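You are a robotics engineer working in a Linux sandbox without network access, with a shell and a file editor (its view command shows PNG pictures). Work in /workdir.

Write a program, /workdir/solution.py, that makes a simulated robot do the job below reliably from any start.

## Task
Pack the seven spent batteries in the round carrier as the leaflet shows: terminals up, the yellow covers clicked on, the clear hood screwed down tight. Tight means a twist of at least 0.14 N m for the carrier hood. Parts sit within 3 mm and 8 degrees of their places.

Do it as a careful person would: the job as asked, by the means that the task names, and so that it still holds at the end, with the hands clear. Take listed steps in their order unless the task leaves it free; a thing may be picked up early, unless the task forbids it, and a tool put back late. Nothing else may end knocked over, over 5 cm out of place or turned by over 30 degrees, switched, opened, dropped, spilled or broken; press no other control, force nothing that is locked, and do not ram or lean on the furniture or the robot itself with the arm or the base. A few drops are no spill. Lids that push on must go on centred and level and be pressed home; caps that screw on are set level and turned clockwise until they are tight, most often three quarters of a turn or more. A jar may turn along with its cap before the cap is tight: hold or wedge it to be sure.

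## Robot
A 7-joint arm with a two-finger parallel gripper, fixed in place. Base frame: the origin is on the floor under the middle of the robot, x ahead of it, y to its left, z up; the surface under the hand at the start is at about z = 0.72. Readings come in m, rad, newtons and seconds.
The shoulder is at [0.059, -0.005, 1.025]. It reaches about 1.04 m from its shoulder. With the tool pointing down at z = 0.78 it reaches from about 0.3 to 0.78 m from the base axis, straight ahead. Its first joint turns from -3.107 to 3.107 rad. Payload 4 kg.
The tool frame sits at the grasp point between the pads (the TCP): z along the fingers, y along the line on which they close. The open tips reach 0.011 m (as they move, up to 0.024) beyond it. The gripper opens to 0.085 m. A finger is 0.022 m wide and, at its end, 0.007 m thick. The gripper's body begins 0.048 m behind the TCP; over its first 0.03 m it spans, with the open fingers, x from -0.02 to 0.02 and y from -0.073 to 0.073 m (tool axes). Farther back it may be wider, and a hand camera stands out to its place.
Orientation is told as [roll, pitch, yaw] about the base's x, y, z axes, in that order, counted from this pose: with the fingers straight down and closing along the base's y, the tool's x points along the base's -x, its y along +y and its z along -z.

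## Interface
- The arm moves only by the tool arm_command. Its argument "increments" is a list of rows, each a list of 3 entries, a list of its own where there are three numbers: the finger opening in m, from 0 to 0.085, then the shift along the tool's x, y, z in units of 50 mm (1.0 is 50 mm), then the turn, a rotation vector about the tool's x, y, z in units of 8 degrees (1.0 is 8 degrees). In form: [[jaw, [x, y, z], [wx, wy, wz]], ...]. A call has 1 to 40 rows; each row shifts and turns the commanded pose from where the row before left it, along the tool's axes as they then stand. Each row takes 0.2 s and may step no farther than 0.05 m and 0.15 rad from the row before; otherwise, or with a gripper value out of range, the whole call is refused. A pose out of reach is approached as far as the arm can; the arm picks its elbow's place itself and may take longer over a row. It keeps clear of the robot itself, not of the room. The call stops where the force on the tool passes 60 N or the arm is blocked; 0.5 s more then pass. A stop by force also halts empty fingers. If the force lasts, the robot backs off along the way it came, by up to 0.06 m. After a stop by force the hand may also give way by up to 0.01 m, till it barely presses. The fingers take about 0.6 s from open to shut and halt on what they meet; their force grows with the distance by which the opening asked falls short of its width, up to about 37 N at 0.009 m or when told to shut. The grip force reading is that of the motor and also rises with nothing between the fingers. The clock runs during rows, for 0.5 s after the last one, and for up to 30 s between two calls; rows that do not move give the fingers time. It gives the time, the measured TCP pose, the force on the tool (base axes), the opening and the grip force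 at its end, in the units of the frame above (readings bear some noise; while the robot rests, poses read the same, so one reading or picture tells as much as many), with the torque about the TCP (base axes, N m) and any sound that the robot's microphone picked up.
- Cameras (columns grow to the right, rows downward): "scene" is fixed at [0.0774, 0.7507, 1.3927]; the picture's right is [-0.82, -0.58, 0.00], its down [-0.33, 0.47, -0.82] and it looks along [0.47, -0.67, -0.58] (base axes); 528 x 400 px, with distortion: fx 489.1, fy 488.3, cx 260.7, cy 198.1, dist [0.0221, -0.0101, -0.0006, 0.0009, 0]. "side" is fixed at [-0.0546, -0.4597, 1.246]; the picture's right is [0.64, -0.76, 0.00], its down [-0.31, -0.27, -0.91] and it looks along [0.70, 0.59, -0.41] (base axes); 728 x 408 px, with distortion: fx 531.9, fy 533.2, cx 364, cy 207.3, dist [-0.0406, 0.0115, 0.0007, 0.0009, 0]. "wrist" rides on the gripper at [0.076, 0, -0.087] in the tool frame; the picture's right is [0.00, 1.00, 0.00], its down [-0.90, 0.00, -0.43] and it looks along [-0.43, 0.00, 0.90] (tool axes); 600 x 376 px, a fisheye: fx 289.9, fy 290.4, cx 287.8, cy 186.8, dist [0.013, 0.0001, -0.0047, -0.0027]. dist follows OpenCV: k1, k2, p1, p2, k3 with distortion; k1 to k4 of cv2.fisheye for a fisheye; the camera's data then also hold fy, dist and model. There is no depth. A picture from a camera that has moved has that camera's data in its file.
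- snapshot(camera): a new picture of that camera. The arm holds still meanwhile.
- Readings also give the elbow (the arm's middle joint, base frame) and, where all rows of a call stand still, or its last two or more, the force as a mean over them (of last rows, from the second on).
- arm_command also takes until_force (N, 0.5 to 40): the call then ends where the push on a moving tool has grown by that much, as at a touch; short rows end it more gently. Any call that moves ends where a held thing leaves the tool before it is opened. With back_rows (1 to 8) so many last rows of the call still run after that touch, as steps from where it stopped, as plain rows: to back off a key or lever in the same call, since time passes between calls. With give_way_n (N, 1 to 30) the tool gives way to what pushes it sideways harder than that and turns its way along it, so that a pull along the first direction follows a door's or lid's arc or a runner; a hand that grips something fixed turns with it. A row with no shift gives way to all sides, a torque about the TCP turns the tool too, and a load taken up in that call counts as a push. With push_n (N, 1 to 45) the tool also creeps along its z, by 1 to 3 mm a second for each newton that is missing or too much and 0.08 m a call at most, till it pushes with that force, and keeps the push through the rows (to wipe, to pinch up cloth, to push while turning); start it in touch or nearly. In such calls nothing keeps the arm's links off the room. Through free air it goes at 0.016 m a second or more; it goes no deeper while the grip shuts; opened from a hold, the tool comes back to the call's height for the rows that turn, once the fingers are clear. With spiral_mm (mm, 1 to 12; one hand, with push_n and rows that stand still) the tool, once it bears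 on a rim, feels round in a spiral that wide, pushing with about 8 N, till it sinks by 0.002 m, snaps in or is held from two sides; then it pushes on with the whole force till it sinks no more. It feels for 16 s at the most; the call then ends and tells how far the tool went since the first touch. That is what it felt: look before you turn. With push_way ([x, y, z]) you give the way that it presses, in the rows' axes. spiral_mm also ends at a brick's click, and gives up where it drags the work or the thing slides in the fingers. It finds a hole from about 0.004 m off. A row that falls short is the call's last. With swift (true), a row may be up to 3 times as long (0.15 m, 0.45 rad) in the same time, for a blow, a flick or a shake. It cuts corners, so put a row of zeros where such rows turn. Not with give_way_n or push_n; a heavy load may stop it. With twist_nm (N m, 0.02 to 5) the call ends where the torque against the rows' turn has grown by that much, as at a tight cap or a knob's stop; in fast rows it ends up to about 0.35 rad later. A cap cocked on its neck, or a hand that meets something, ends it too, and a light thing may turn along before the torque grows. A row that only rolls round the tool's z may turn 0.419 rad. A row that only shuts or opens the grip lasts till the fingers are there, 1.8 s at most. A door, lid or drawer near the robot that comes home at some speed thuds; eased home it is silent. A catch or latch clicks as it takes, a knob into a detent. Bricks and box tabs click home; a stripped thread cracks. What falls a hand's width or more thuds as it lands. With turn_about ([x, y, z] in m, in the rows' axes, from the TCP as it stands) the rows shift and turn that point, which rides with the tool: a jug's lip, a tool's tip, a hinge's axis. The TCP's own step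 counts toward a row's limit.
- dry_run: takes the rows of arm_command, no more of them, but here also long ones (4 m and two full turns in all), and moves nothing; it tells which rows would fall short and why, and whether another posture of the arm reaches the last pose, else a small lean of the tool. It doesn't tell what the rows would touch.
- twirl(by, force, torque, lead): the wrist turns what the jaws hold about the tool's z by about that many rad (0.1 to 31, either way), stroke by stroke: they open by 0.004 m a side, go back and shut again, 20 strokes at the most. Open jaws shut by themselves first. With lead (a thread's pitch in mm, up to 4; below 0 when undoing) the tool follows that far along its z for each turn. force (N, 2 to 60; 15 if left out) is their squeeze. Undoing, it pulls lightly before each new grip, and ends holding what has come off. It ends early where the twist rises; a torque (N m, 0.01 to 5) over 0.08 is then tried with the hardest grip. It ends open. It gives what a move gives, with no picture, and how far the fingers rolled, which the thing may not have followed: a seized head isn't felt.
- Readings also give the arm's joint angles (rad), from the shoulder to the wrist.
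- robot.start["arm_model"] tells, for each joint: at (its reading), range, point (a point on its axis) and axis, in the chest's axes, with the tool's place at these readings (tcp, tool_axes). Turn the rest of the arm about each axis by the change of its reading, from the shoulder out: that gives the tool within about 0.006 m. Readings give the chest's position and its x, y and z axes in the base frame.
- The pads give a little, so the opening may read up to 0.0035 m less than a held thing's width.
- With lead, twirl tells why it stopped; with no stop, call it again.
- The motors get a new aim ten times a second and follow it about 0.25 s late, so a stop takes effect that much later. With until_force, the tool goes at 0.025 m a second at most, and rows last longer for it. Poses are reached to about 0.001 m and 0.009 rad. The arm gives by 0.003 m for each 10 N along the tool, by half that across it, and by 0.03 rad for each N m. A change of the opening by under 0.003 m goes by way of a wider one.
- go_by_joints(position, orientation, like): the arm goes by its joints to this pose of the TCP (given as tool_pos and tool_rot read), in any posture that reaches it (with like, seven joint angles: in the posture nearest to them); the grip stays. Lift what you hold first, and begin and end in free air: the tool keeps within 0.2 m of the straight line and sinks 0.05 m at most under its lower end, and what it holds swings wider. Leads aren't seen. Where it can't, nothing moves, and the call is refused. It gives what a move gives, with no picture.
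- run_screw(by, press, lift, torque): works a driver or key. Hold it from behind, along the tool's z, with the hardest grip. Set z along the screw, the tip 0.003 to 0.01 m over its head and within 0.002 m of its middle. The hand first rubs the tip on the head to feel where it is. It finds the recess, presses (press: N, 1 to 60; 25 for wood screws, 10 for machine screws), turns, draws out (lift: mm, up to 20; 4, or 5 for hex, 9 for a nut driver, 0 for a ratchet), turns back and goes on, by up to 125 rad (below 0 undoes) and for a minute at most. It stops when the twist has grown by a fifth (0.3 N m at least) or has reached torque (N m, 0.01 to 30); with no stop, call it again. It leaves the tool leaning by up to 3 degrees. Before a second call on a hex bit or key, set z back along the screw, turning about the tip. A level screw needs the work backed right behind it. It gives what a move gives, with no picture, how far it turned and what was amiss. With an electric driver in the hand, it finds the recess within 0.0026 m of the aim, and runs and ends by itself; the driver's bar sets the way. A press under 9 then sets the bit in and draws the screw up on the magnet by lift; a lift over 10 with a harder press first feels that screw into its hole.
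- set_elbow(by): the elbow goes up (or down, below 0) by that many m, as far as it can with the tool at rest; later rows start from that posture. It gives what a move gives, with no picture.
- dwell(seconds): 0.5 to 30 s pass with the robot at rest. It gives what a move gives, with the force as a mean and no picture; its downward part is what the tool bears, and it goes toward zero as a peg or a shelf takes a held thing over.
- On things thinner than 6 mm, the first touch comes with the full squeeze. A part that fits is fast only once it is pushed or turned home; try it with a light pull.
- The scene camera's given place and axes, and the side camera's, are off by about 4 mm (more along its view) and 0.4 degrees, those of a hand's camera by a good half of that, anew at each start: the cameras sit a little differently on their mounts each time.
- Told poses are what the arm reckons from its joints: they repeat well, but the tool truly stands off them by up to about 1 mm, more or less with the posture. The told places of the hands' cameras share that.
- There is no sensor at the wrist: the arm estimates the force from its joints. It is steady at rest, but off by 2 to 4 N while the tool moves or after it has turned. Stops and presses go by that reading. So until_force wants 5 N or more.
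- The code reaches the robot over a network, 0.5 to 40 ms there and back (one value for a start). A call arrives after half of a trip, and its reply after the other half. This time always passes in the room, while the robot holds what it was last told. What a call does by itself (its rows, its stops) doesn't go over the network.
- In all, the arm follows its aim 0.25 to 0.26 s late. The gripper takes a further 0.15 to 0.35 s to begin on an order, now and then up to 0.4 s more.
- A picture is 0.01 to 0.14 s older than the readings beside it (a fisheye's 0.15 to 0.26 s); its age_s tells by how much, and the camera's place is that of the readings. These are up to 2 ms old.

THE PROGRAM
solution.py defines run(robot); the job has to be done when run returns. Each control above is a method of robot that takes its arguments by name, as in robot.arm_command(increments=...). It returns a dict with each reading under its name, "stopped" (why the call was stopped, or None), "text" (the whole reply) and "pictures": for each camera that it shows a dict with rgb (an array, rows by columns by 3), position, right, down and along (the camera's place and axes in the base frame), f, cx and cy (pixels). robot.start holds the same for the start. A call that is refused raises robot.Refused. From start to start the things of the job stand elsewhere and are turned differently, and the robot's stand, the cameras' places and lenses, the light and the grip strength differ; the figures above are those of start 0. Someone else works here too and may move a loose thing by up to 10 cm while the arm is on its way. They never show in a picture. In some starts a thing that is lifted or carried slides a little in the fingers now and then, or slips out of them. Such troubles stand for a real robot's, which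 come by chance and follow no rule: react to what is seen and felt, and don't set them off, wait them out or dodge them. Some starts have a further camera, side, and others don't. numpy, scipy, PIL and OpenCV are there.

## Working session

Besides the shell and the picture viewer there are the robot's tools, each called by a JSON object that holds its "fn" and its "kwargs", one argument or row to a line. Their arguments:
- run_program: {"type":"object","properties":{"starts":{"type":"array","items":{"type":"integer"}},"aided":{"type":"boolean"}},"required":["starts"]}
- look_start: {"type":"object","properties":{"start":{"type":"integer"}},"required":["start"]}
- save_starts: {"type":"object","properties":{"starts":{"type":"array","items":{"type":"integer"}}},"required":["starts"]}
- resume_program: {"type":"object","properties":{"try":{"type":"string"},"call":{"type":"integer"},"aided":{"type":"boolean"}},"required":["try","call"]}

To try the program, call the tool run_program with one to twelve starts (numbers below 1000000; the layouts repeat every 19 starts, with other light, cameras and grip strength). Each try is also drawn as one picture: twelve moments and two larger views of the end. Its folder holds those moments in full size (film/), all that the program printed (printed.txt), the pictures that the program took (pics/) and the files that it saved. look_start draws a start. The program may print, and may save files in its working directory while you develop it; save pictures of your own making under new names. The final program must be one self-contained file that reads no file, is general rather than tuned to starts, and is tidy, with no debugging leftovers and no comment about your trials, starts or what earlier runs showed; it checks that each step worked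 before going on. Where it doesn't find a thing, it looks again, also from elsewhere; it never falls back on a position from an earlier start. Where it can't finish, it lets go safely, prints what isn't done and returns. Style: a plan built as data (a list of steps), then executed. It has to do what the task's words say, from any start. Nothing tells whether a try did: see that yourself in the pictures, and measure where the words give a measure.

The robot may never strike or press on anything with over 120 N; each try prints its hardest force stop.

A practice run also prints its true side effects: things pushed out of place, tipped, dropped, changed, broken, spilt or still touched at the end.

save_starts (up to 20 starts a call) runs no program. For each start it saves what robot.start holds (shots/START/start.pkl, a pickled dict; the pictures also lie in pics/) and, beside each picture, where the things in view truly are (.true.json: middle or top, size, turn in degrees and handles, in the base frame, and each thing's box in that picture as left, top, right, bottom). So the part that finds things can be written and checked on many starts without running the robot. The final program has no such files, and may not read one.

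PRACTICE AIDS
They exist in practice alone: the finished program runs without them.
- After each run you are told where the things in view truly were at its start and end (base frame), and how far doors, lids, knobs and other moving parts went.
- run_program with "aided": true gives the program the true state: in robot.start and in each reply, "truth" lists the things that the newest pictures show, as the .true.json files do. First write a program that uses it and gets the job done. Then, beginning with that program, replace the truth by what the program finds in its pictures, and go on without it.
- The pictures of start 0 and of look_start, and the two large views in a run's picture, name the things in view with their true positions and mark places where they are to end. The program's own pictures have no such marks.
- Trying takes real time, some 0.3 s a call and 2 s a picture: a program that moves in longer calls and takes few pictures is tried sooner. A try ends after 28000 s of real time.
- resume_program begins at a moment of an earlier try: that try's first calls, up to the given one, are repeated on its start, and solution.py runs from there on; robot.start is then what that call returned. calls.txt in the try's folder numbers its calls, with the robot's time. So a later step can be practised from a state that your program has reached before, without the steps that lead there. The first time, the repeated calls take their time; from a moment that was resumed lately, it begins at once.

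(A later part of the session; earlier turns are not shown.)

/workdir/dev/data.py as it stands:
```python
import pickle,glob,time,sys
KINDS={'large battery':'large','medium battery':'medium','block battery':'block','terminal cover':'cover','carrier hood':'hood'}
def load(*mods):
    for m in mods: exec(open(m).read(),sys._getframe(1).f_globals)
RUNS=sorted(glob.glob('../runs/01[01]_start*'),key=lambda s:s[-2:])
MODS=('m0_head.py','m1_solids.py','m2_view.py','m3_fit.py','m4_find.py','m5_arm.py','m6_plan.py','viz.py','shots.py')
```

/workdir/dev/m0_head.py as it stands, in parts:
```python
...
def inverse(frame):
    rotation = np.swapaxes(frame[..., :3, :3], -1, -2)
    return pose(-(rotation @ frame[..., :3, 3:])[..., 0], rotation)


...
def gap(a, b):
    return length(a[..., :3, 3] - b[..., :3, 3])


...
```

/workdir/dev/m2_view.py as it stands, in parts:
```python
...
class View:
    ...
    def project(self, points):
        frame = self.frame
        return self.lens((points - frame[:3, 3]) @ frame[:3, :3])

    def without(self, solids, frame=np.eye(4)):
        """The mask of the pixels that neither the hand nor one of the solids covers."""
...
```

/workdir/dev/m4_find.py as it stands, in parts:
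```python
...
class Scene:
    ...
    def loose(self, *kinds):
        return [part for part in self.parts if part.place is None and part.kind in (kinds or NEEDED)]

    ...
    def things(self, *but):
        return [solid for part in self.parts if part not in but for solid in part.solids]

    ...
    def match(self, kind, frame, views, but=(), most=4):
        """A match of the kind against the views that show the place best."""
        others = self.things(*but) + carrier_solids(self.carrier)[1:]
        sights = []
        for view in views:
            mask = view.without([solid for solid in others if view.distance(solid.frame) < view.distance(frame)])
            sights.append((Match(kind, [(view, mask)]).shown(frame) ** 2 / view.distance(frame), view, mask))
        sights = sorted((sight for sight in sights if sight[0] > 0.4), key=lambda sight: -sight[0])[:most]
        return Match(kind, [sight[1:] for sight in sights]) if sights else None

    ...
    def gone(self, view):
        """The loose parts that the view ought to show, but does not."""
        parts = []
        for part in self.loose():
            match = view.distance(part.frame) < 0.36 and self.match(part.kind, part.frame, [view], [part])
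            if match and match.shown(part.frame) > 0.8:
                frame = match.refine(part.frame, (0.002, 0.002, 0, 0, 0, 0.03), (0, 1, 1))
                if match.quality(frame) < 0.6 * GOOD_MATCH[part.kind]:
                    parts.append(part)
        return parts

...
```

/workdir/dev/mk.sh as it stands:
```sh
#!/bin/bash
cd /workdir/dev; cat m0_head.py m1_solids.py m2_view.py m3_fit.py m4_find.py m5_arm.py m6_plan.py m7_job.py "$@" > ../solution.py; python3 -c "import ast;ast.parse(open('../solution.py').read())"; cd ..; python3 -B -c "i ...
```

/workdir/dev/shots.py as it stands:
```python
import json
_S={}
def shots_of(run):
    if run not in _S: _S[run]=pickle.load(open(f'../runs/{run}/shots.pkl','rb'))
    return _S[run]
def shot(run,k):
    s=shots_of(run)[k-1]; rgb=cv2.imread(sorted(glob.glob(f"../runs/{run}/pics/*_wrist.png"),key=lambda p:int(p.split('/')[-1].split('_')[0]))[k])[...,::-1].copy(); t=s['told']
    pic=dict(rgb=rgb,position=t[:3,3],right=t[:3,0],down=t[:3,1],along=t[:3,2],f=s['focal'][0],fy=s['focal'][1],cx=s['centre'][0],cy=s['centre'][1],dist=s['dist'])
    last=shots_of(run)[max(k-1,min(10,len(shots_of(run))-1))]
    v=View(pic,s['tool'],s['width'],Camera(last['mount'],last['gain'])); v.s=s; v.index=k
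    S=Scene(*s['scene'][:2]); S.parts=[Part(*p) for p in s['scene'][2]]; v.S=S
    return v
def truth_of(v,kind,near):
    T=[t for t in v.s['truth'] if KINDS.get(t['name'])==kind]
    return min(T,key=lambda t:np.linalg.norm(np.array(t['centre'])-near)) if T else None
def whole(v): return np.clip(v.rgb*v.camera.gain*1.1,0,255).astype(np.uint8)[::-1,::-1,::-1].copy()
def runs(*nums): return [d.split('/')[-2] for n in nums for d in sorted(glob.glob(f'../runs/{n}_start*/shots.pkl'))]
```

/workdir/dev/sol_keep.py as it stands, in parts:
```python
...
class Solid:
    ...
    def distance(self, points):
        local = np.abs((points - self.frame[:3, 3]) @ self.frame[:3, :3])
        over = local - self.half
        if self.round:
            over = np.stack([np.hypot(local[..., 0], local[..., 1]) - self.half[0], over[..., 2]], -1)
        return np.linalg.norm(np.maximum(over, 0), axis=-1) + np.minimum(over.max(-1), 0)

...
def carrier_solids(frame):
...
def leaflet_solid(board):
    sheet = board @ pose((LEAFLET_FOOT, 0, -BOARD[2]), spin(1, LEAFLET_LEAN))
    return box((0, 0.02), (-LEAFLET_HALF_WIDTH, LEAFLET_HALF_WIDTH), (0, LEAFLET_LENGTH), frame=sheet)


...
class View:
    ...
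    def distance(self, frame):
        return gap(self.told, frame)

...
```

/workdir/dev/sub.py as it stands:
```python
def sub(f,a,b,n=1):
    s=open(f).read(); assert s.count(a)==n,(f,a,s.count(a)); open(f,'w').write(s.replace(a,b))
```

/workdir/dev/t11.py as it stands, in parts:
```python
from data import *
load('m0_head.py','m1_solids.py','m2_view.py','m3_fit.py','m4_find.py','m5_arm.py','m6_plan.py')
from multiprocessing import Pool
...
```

View /workdir/runs/021_start103/film.png

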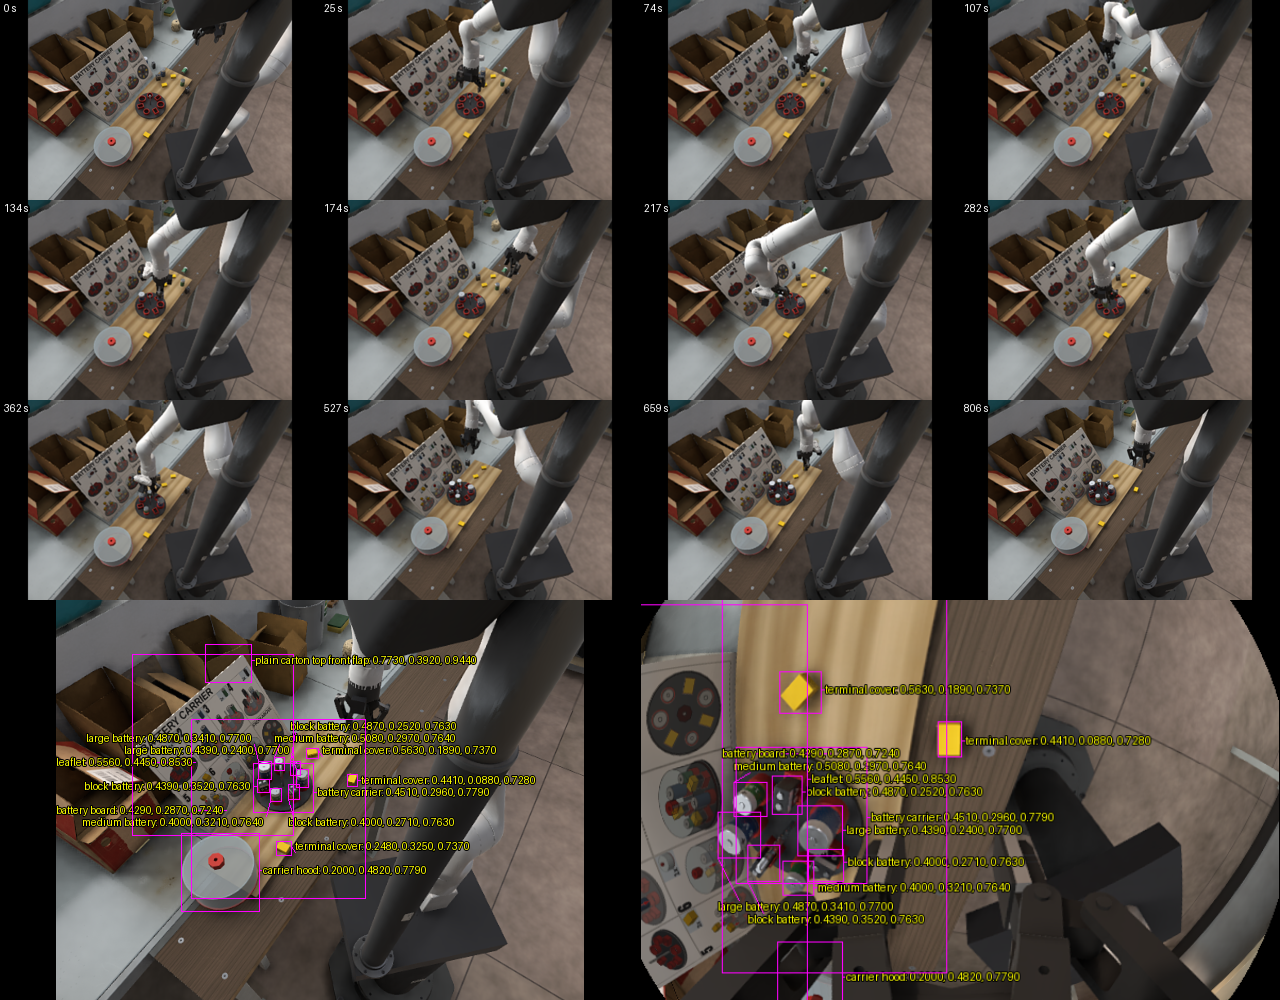

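```bash
cd /workdir/dev; for s in 113 110 100 101 111 103 106 109; do echo == $s; grep "DROP\|picked d[1-9]\|TROUBLE [^t]\|TROUBLE the [a-z]* [^s]\|sharpen.*False" ../runs/021_start$s/log.txt | cut -c1-150 | head -22; done
```

```text
== 113
[152#75]  picked d2 cost 8.8 w=0.0252 tooltilt 15
[182#93]  picked d1 cost 5.0 w=0.0252 tooltilt 30
[219#114] DROP medium 1.0
[263#134]  picked d1 cost 5.4 w=0.0256 tooltilt 18
[285#146]  sharpen pic30 medium False [ 0.625 -0.08   0.755] moved (0.0 0.0 0.0) q=0.39 tilt 0 err(-0.5 2.5 1.0) tilt 0/0
[285#146] TROUBLE the medium is no longer where it was seen
[443#226]  picked d1 cost 5.7 w=0.0263 tooltilt 15
[483#248] DROP block 1.0
[535#268]  picked d3 cost 20.8 w=0.049 tooltilt 16
[563#282]  sharpen pic56 block False [ 0.625 -0.06   0.743] moved (0.0 0.0 0.0) q=0.54 tilt 90 err(0.2 2.0 0.9) tilt 90/90 dyaw -57
[563#282] TROUBLE the block is no longer where it was seen
[611#298]  picked d1 cost 4.7 w=0.0176 tooltilt 30
[726#366] DROP cover 1.0
== 110
[118#46] DROP large 1.0
[163#63] TROUBLE something has been moved
[321#145] DROP block 1.0
[375#165]  picked d1 cost 3.6 w=0.0264 tooltilt 15
[428#197]  picked d1 cost 12.3 w=0.0312 tooltilt 45
[441#207]  sharpen pic46 block False [ 0.645 -0.19   0.752] moved (0.0 0.0 0.0) q=0.19 tilt 0 err(-1.1 7.3 -0.5) tilt 0/0 dyaw -46
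[441#207] TROUBLE the block is no longer where it was seen
[511#241]  picked d2 cost 16.2 w=0.0269 tooltilt 8
[564#259]  picked d2 cost 15.1 w=0.0276 tooltilt 13
[593#276]  picked d1 cost 5.6 w=0.0269 tooltilt 15
[657#313] DROP cover 1.0
[761#367]  picked d3 cost 21.4 w=0.0161 tooltilt 18
[800#385]  picked d1 cost 6.2 w=0.0312 tooltilt 45
== 100
[106#46] DROP large 1.0
[158#67]  picked d1 cost 6.9 w=0.0332 tooltilt 33
[277#136] DROP block 1.0
[566#223] TROUBLE the hand cannot get at the block
[586#232] TROUBLE the hand cannot get at the block
[646#247]  picked d1 cost 89.2 w=0.0264 tooltilt 29
[707#284] DROP cover 1.0
[793#332] TROUBLE the hand cannot get at the cover
[833#348]  picked d2 cost 64.0 w=0.0316 tooltilt 3
[851#362]  picked d2 cost 7.1 w=0.0316 tooltilt 0
[867#374]  sharpen pic84 cover False [ 0.625 -0.03   0.741] moved (0.0 0.0 0.0) q=0.47 tilt 90 err(5.4 -3.3 0.7) tilt 90/90 dyaw 1
[867#374] TROUBLE the cover is no longer where it was seen
[911#391]  picked d2 cost 7.3 w=0.0312 tooltilt 0
[944#408]  picked d1 cost 6.2 w=0.0312 tooltilt 45
== 101
[77#30] DROP large 1.0
[160#68]  picked d1 cost 5.0 w=0.0331 tooltilt 21
[308#154] DROP block 1.0
[367#175]  picked d1 cost 3.6 w=0.0263 tooltilt 15
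[433#212]  picked d2 cost 16.3 w=0.0266 tooltilt 13
[455#228]  picked d1 cost 5.6 w=0.0266 tooltilt 15
[577#299] TROUBLE the fingers did not close on the cover
[617#315]  picked d1 cost 6.4 w=0.0313 tooltilt 30
[658#337] DROP cover 1.0
[711#358]  picked d1 cost 9.9 w=0.0356 tooltilt 0
== 111
[79#33] DROP large 1.0
[156#67] TROUBLE something has been moved
[196#81] TROUBLE something has been moved
[236#95] TROUBLE something has been moved
[288#115]  picked d2 cost 13.5 w=0.0328 tooltilt 16
[391#169]  picked d1 cost 3.6 w=0.0252 tooltilt 15
[428#195] TROUBLE something has been moved
[499#231] DROP block 1.0
[557#251]  picked d1 cost 5.5 w=0.0269 tooltilt 15
[646#291]  picked d1 cost 8.6 w=0.0176 tooltilt 51
[758#357]  picked d1 cost 4.5 w=0.0224 tooltilt 15
[780#374] DROP cover 1.0
[818#393]  picked d2 cost 47.3 w=0.0316 tooltilt 16
[849#409]  picked d2 cost 7.0 w=0.0311 tooltilt 0
[866#423]  picked d2 cost 7.0 w=0.0316 tooltilt 0
[877#433]  sharpen pic85 cover False [ 0.544 -0.031  0.74 ] moved (0.0 0.0 0.0) q=0.79 tilt 90 err(-0.9 -0.6 0.1) tilt 90/90 dyaw 0
[877#433] TROUBLE the cover is no longer where it was seen
[917#451]  picked d1 cost 6.8 w=0.0311 tooltilt 30
== 103
[110#46]  picked d1 cost 3.6 w=0.0332 tooltilt 15
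[197#94] DROP medium 1.0
[241#114]  picked d1 cost 4.7 w=0.0251 tooltilt 30
[312#149]  picked d1 cost 65.5 w=0.0257 tooltilt 37
[410#204] DROP block 1.0
[477#226]  sharpen pic48 block False [0.66  0.186 0.744] moved (0.0 0.0 0.0) q=0.01 tilt 0 err(-31.4 -33.9 -0.0) tilt 0/0 dyaw -35
[477#226] TROUBLE the block is no longer where it was seen
[534#241]  picked d1 cost 3.9 w=0.0264 tooltilt 15
[609#275]  picked d1 cost 27.6 w=0.0177 tooltilt 15
[654#306] TROUBLE the hand cannot get the cover to its seat
[673#321] TROUBLE the hand cannot get the cover to its seat
[693#336] TROUBLE the hand cannot get the cover to its seat
[712#351] TROUBLE the hand cannot get the cover to its seat
[732#366] TROUBLE the hand cannot get the cover to its seat
[753#381] TROUBLE the hand cannot get the cover to its seat
[772#396] TROUBLE the hand cannot get the cover to its seat
[792#411] TROUBLE the hand cannot get the cover to its seat
== 106
[99#42]  picked d1 cost 3.7 w=0.0329 tooltilt 15
[126#61] DROP large 1.0
[236#102]  picked d1 cost 5.7 w=0.0331 tooltilt 17
[343#169] DROP block 1.0
[483#227]  picked d3 cost 58.7 w=0.0488 tooltilt 3
[509#239]  sharpen pic48 block False [0.574 0.271 0.743] moved (0.0 0.0 0.0) q=0.42 tilt 90 err(-2.5 2.4 0.8) tilt 90/90 dyaw -37
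[509#239] TROUBLE the block is no longer where it was seen
[563#257]  picked d1 cost 5.8 w=0.0177 tooltilt 30
[654#312] DROP cover 1.0
[709#335]  sharpen pic68 cover False [ 0.488 -0.192  0.732] moved (0.0 0.0 0.0) q=0.10 tilt 90 err(-9.4 31.0 0.9) tilt 90/90 dyaw 5
[709#335] TROUBLE the cover is no longer where it was seen
[754#353]  picked d1 cost 6.3 w=0.0313 tooltilt 45
[864#394] TROUBLE the cover does not go into its seat
[915#416]  sharpen pic82 cover False [0.495 0.031 0.738] moved (0.0 0.0 0.0) q=0.55 tilt 0 err(7.0 -0.7 5.1) tilt 0/162 dyaw -0
[915#416] TROUBLE the cover is no longer where it was seen
[959#433]  picked d2 cost 7.4 w=0.0228 tooltilt 15
[995#449]  sharpen pic89 cover False [0.455 0.05  0.745] moved (0.0 0.0 0.0) q=0.46 tilt 90 err(-0.4 0.5 9.4) tilt 90/90 dyaw 66
[995#449] TROUBLE the cover is no longer where it was seen
[1041#467] TROUBLE the fingers did not close on the cover
[1087#484] TROUBLE the fingers did not close on the cover
[1126#500] TROUBLE the fingers did not close on the cover
== 109
[236#95] DROP large 1.0
[289#116]  picked d2 cost 10.2 w=0.0328 tooltilt 27
[324#134]  picked d1 cost 4.2 w=0.0328 tooltilt 45
[475#221] DROP block 1.0
[554#248]  picked d2 cost 7.5 w=0.0175 tooltilt 30
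[579#262]  sharpen pic56 block False [0.575 0.189 0.742] moved (0.0 0.0 0.0) q=0.41 tilt 90 err(0.2 -0.9 9.3) tilt 90/90 dyaw 73
[579#262] TROUBLE the block is no longer where it was seen
[807#312]  picked d1 cost 5.8 w=0.0264 tooltilt 30
[826#324]  sharpen pic77 block False [0.575 0.188 0.754] moved (0.0 0.0 0.0) q=0.30 tilt 0 err(-0.7 0.1 -17.5) tilt 0/0 dyaw 0
[826#324] TROUBLE the block is no longer where it was seen
[1057#375]  sharpen pic96 block False [0.469 0.553 0.732] moved (0.0 0.0 0.0) q=0.08 tilt 86 err(-106.1 362.8 -0.6) tilt 86/90 dyaw 37
[1057#375] TROUBLE the block is no longer where it was seen
[1112#393] TROUBLE the fingers did not close on the block
[1307#440] TROUBLE the hand cannot get at the block
[1527#485] TROUBLE the hand cannot get at the block
[1592#497]  sharpen pic140 block False [0.558 0.197 0.753] moved (0.0 0.0 0.0) q=0.20 tilt 0 err(-16.8 8.2 -17.5) tilt 0/0 dyaw 3
[1592#497] TROUBLE the block is no longer where it was seen
```

```bash
cd /workdir/dev; awk -F'[[#]' '$2>=79 && $2<=300 || $2>=405 && $2<=450' ../runs/021_start111/log.txt | grep -v "carrier pic.*True\|arm_\|go_b" | cut -c1-150; echo; awk -F'[[#]' '$2>=277 && $2<=345 || $2>=530 && $2<=660|| $2>=707 && $2<=835' ../runs/021_start100/log.txt | grep -v "carrier pic.*True\|arm_\|go_b\|hold\|lowered\|seated" | cut -c1-150
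```

```text
[79#33] DROP large 1.0
[83#37] TROUBLE the large slipped out of the fingers
[86#38] PACK large 0
[86#38] SEARCH {'large': 1} [[0.684, 0.1, 0.874]]
[105#47] find 3 views; missing {}
[105#47]     large [0.704 0.1   0.756] q=0.67 tilt 28 err(0.6 -0.6 -1.4) tilt 28/30
[123#49]  sharpen pic15 large True [0.457 0.202 0.751] moved (-0.4 -0.4 0.0) q=0.74 tilt 0 err(0.1 -0.3 -0.3) tilt 0/0
[131#53]  picked d0 cost 0.0 w=0.0325 tooltilt 0
[134#55]   hold pic16 (-0.4 -0.0 0.0) pitch -0.3 q=0.71 err(0.4 -0.2 0.4) tilt 0/0
[141#59]   lowered short=-0.4 lateral (0.7 0.4)
[146#63]   seated pic[17] large True q=0.67 err(-0.2 -0.6 -0.1) tilt 0/0
[146#63] PACK large 4
[156#67]  sharpen pic18 large True [0.703 0.1   0.756] moved (-0.8 0.0 0.1) q=0.56 tilt 28 err(-0.2 -0.6 -1.3) tilt 28/30
[156#67]  gone pic18 [('cover', array([ 0.767, -0.124,  0.728]))]
[156#67] TROUBLE something has been moved
[160#68] PACK large 4
[160#68] SEARCH {'cover': 1} [[0.767, -0.124, 0.728]]
[183#78] find 3 views; missing {}
[183#78]     cover [ 0.767 -0.123  0.728] q=0.69 tilt 0 err(-0.0 -1.2 0.2) tilt 0/0 dyaw -1
[196#81]  sharpen pic22 large True [0.703 0.1   0.756] moved (0.1 0.0 0.0) q=0.58 tilt 29 err(-0.1 -0.5 -1.2) tilt 29/30
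[196#81]  gone pic22 [('cover', array([ 0.767, -0.123,  0.728]))]
[196#81] TROUBLE something has been moved
[200#82] PACK large 4
[200#82] SEARCH {'cover': 1} [[0.767, -0.123, 0.728]]
[223#92] find 3 views; missing {}
[223#92]     cover [ 0.767 -0.123  0.728] q=0.67 tilt 0 err(-0.2 -1.1 0.2) tilt 0/0 dyaw -1
[236#95]  sharpen pic26 large True [0.711 0.103 0.751] moved (8.5 2.9 -4.9) q=0.66 tilt 171 err(8.4 2.4 -6.1) tilt 171/30
[236#95]  gone pic26 [('cover', array([ 0.767, -0.123,  0.728]))]
[236#95] TROUBLE something has been moved
[240#96] PACK large 4
[240#96] SEARCH {'cover': 1} [[0.767, -0.123, 0.728]]
[262#106] find 3 views; missing {}
[262#106]     cover [ 0.767 -0.123  0.728] q=0.66 tilt 0 err(-0.4 -1.0 0.2) tilt 0/0 dyaw -0
[277#110]  sharpen pic30 large True [0.712 0.102 0.75 ] moved (0.8 -1.1 -1.1) q=0.50 tilt 176 err(9.2 1.2 -7.2) tilt 176/30
[288#115]  picked d2 cost 13.5 w=0.0328 tooltilt 16
[288#115]  put_down
[410#183]  picked d0 cost 0.0 w=0.0255 tooltilt 0
[412#185]   hold pic42 (-0.6 0.0 0.0) pitch -0.9 q=0.73 err(0.2 -1.1 -0.5) tilt 1/0
[420#189]   lowered short=0.0 lateral (-0.0 0.1)
[425#193]   seated pic[43] medium True q=0.47 err(-0.0 -1.5 0.3) tilt 0/0
[425#193] PACK block 1
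[428#195]  sharpen pic44 block True [0.649 0.01  0.753] moved (0.5 0.4 0.0) q=0.82 tilt 0 err(-0.3 -0.6 -0.0) tilt 0/0 dyaw -0
[428#195]  gone pic44 [('cover', array([ 0.767, -0.123,  0.728]))]
[428#195] TROUBLE something has been moved
[432#196] PACK block 1
[432#196] SEARCH {'cover': 1} [[0.767, -0.123, 0.728]]

[277#136] DROP block 1.0
[281#140] TROUBLE the block slipped out of the fingers
[284#141] PACK block 1
[284#141] SEARCH {'block': 1} [[0.701, 0.128, 0.866]]
[303#150] find 3 views; missing {'block': 1}
[532#204] PACK block 3
[535#206]  sharpen pic52 block True [ 0.635 -0.016  0.754] moved (-0.4 0.7 0.0) q=0.71 tilt 0 err(0.3 -0.1 0.6) tilt 0/0 dyaw -0
[542#210]  picked d0 cost 0.0 w=0.0176 tooltilt 0
[566#223] PACK block 5
[566#223] TROUBLE the hand cannot get at the block
[569#224] PACK block 5
[569#224] SEARCH {'block': 1} [[0.657, 0.1, 0.731]]
[586#232] find 3 views; missing {}
[586#232]     block [0.726 0.123 0.747] q=0.54 tilt 15 err(10.8 3.9 2.4) tilt 15/32 dyaw 1
[586#232] TROUBLE the hand cannot get at the block
[605#233] PACK block 5
[605#233] SEARCH {'block': 1} [[0.726, 0.123, 0.747]]
[621#241] find 3 views; missing {}
[621#241]     block [0.715 0.119 0.745] q=0.69 tilt 31 err(0.4 -0.2 0.4) tilt 31/32 dyaw -0
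[637#243]  sharpen pic61 block True [0.715 0.118 0.745] moved (0.0 -0.3 0.0) q=0.73 tilt 31 err(0.4 -0.5 0.4) tilt 31/32 dyaw -0
[646#247]  picked d1 cost 89.2 w=0.0264 tooltilt 29
[646#247]  put_down
[707#284] DROP cover 1.0
[711#288] TROUBLE the cover slipped out of the fingers
[714#289] PACK cover 1
[714#289] SEARCH {'cover': 1} [[0.702, 0.121, 0.842]]
[729#297] find 3 views; missing {}
[729#297]     cover [0.705 0.109 0.732] q=0.79 tilt 88 err(1.9 0.1 1.0) tilt 88/90 dyaw -1
[740#299]  sharpen pic71 cover True [ 0.617 -0.208  0.729] moved (-0.5 0.2 0.0) q=0.87 tilt 0 err(1.0 0.1 0.8) tilt 0/0 dyaw -0
[746#303]  picked d0 cost 0.0 w=0.0224 tooltilt 0
[765#315] PACK cover 3
[771#318]  sharpen pic74 cover True [ 0.562 -0.228  0.729] moved (-0.3 0.4 0.0) q=0.89 tilt 0 err(1.3 -0.1 0.8) tilt 0/0 dyaw -0
[778#322]  picked d0 cost 0.0 w=0.0224 tooltilt 0
[793#332] PACK cover 5
[793#332] TROUBLE the hand cannot get at the cover
[796#333] PACK cover 5
[796#333] SEARCH {'cover': 1} [[0.705, 0.109, 0.732]]
[813#341] find 3 views; missing {}
[813#341]     cover [0.705 0.109 0.732] q=0.76 tilt 92 err(1.6 0.2 1.3) tilt 92/90 dyaw -0
[825#344]  sharpen pic80 cover True [0.705 0.109 0.732] moved (-0.0 0.0 -0.1) q=0.85 tilt 92 err(1.6 0.3 1.3) tilt 92/90 dyaw -0
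[833#348]  picked d2 cost 64.0 w=0.0316 tooltilt 3
[833#348]  put_down
```

```bash
cd /workdir/dev; export OMP_NUM_THREADS=1 OPENBLAS_NUM_THREADS=1; cat m2_view.py | sed -n 40,106p; cat viz.py; cat > t49.py <<'E'
from data import *
load(*MODS)
out=[]
for k in (18,44):
    v=shot('021_start111',k); im=np.clip(v.rgb*v.camera.gain*1.1,0,255).astype(np.uint8)[...,::-1].copy()
    p=v.project(np.array([[.767,-.123,.728]]))[0]; cv2.circle(im,(int(p[0]),int(p[1])),22,(255,0,255),1)
    m=v.without([leaflet_solid(v.S.board)]); c,_=cv2.findContours(np.uint8(m>0),cv2.RETR_LIST,cv2.CHAIN_APPROX_NONE); cv2.drawContours(im,c,-1,(0,255,0),1)
    out.append(im)
cv2.imwrite('v/a.png',np.hstack(out)) if os.path.isdir('v') else cv2.imwrite('../v/a.png',np.hstack(out))
E
sed -i '1i import os' t49.py; python3 t49.py; ls -la v/a.png ../v/a.png 2>/dev/null
```

```text
    mount: np.ndarray = field(default_factory=lambda: np.eye(4))
    gain: np.ndarray = field(default_factory=lambda: np.ones(3))


class View:
    """One picture of the hand camera, with the hand's own outline masked."""

    def __init__(self, picture, tool, opening, camera):
        self.rgb, self.tool, self.camera = picture["rgb"], tool, camera
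        axes = Rotation.from_matrix(np.column_stack([picture[key] for key in ("right", "down", "along")]))
        self.told = pose(picture["position"], axes.as_matrix())
        self.focal = np.float32([picture["f"], picture["fy"]])
        self.centre = np.float32([picture["cx"], picture["cy"]])
        self.distortion = np.float32(picture["dist"])
        self.cache = self.cached_gain = None
        self.clear = np.zeros(self.rgb.shape[:2], np.uint8)
        cv2.circle(self.clear, self.centre.astype(int).tolist(), int(1.02 * self.focal[0]), 1, -1)
        self.clear = self.without(finger_solids(opening), tool)
        self.clear[:4] = self.clear[-4:] = self.clear[:, :4] = self.clear[:, -4:] = 0

    @property
    def frame(self):
        return self.told @ self.camera.mount

    def distance(self, frame):
        return gap(self.told, frame)

    def lens(self, local):
        """The pixels of points in the camera's frame."""
        radius = np.hypot(local[..., 0], local[..., 1]) + 1e-9
        angle = np.arctan2(radius, local[..., 2])
        square, k = np.minimum(angle, 1.2) ** 2, self.distortion
        stretch = angle * (1 + square * (k[0] + square * (k[1] + square * (k[2] + square * k[3])))) / radius
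        return local[..., :2] * stretch[..., None] * self.focal + self.centre

    def project(self, points):
        frame = self.frame
        return self.lens((points - frame[:3, 3]) @ frame[:3, :3])

    def without(self, solids, frame=np.eye(4)):
        """The mask of the pixels that neither the hand nor one of the solids covers."""
        mask = self.clear.copy()
        for solid in solids:
            points = apply(frame, solid.outline)
            if ((points - self.told[:3, 3]) @ self.told[:3, 2]).max() > 0:
                hull = cv2.convexHull(np.int32(self.project(points).round()))
                cv2.fillConvexPoly(mask, hull, 0)
                cv2.polylines(mask, [hull], True, 0, 3)
        return mask

    def maps(self, level):
        """The balanced picture and its colour classes, one under the other, blurred to a level."""
        if self.cached_gain is not self.camera.gain:
            self.cache, self.cached_gain = {}, self.camera.gain
        if level not in self.cache:
            balanced = cv2.GaussianBlur(self.rgb * np.float32(self.camera.gain), (0, 0), 0.6)
            classes = np.uint8(255 * colour_classes(balanced)).reshape(-1, balanced.shape[1])
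            if level:
                balanced, classes = (cv2.GaussianBlur(image, (0, 0), 2.0 ** (level - 1))
                                     for image in (balanced, classes))
            self.cache[level] = balanced, classes
        return self.cache[level]

    def likeness(self, pixels, colours, level):
        """How much the pixels look like the colours given for them, from 0 to 1."""
        rows = np.stack([np.zeros_like(colours), colours], -1) * np.float32(len(self.rgb))
        return sample(self.maps(level)[1], pixels + rows) / np.float32(255)
def crop(v,centre,frames=(),kind=None,half=0.045,size=200,cls=None):
    u=v.project(np.array(centre)); h=int(half*290/np.linalg.norm(v.told[:3,3]-centre)*1.1)+2
    def cut(im): return cv2.resize(cv2.getRectSubPix(im,(2*h+1,2*h+1),(float(u[0]),float(u[1]))),(size,size),interpolation=cv2.INTER_CUBIC)
    im=cut(np.clip(v.rgb*v.camera.gain*1.15,0,255).astype(np.uint8))[...,::-1].copy(); k=size/(2*h+1)
    for f,c in zip(frames,[(0,0,255),(255,255,0),(255,0,255)]):
        s=SHAPES[kind]; eye=(inverse(f)@v.frame)[:3,3]; fa=((eye-s.points[:,None])*s.normals).sum(-1)>0
        for p in v.project(apply(f,s.points[np.where(fa.all(1),s.creases,fa.any(1))>0])):
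            q=((p-u)*k+size/2-0.5).round().astype(int); cv2.circle(im,(int(q[0]),int(q[1])),1,c,-1) if size>260 else cv2.line(im,(int(q[0]),int(q[1])),(int(q[0])+1,int(q[1])),c)
    if cls is not None: im=np.vstack([cv2.cvtColor(cut(v.maps(0)[1].reshape(8,*v.rgb.shape[:2])[cls]),cv2.COLOR_GRAY2BGR),im])
    return im[::-1,::-1].copy()
def sheet(ims,n,path='../v/a.png'):
    ims=list(ims)
    while len(ims)%n: ims.append(ims[0]*0)
    cv2.imwrite(path,np.vstack([np.hstack(ims[i:i+n]) for i in range(0,len(ims),n)]))
-rw-r--r-- 1 agent agent 743736 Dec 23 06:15 ../v/a.png
```

View /workdir/v/a.png

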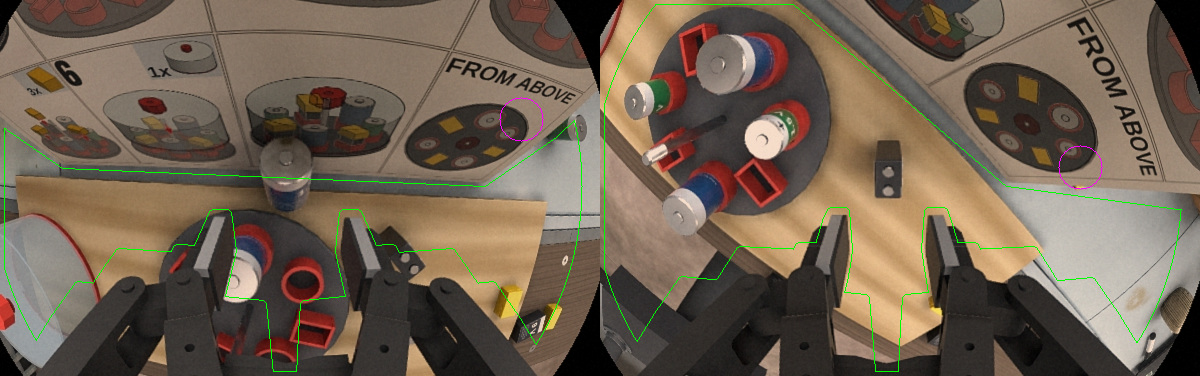

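```bash
cd /workdir/dev; export OMP_NUM_THREADS=1 OPENBLAS_NUM_THREADS=1; cat > e16.py <<'E'
from sub import sub
sub('m4_find.py','''        others = self.things(*but) + carrier_solids(self.carrier)[1:]
        sights = []
        for view in views:
            mask = view.without([solid for solid in others if view.distance(solid.frame) < view.distance(frame)])
''','''        others, leaflet = self.things(*but) + carrier_solids(self.carrier)[1:], leaflet_solid(self.board)
        screens = [leaflet] if (inverse(leaflet.frame) @ frame)[0, 3] > 0 else []
        sights = []
        for view in views:
            nearer = [solid for solid in others if view.distance(solid.frame) < view.distance(frame)]
            mask = view.without(nearer + screens)
''')
sub('m4_find.py','''        """The loose parts that the view ought to show, but does not."""
        parts = []
        for part in self.loose():
            match = view.distance(part.frame) < 0.36 and self.match(part.kind, part.frame, [view], [part])
''','''        """The loose parts that the view ought to show, but does not; one that was missed in vain is let be."""
        parts = []
        for part in self.loose():
            if view.distance(part.frame) > 0.36 or any(gap(part.frame, frame) < 0.005 for frame in self.doubted):
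                continue
            match = self.match(part.kind, part.frame, [view], [part])
''')
E
python3 e16.py; ./mk.sh dbg.py; awk 'length>120' m[0-7]*.py; cat t11.py | head -40
```

```text
from data import *
load('m0_head.py','m1_solids.py','m2_view.py','m3_fit.py','m4_find.py','m5_arm.py','m6_plan.py')
from multiprocessing import Pool
cv2.setNumThreads(1)
cal=pickle.load(open('cal.pkl','rb'))
def one(r):
    D=pickle.load(open(r+'/shots.pkl','rb')); cam=Camera(); V=[View(s['pic'],s['tool'],s['width'],cam) for s in D['shots']]
    cam.mount,cam.gain,car,bo=cal[r]
    S=Scene(car,bo); S.find_parts(V[1:10])
    print(r[-2:],S.missing(),[round(min(np.linalg.norm(p.frame[:3,3]-.041*(p.kind=='hood')*p.frame[:3,2]-t['centre']) for p in S.parts if p.kind==KINDS[t['name']])*1000) for t in D['things']],[p.kind for p in S.parts if tilt(p.frame)>2])
    return r,(car,bo,[(p.kind,p.frame,p.quality) for p in S.parts])
if __name__=='__main__':
    pickle.dump(dict(Pool(2).map(one,RUNS)),open('found.pkl','wb'))
```

```bash
cd /workdir/dev; python3 - <<'E'
from sub import sub
sub('m4_find.py','"""The loose parts that the view ought to show, but does not; one that was missed in vain is let be."""','"""The loose parts that the view ought to show, but does not, less those found again after a false alarm."""')
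E
./mk.sh dbg.py; awk 'length>120' m[0-7]*.py
```

```text
(no output)
```

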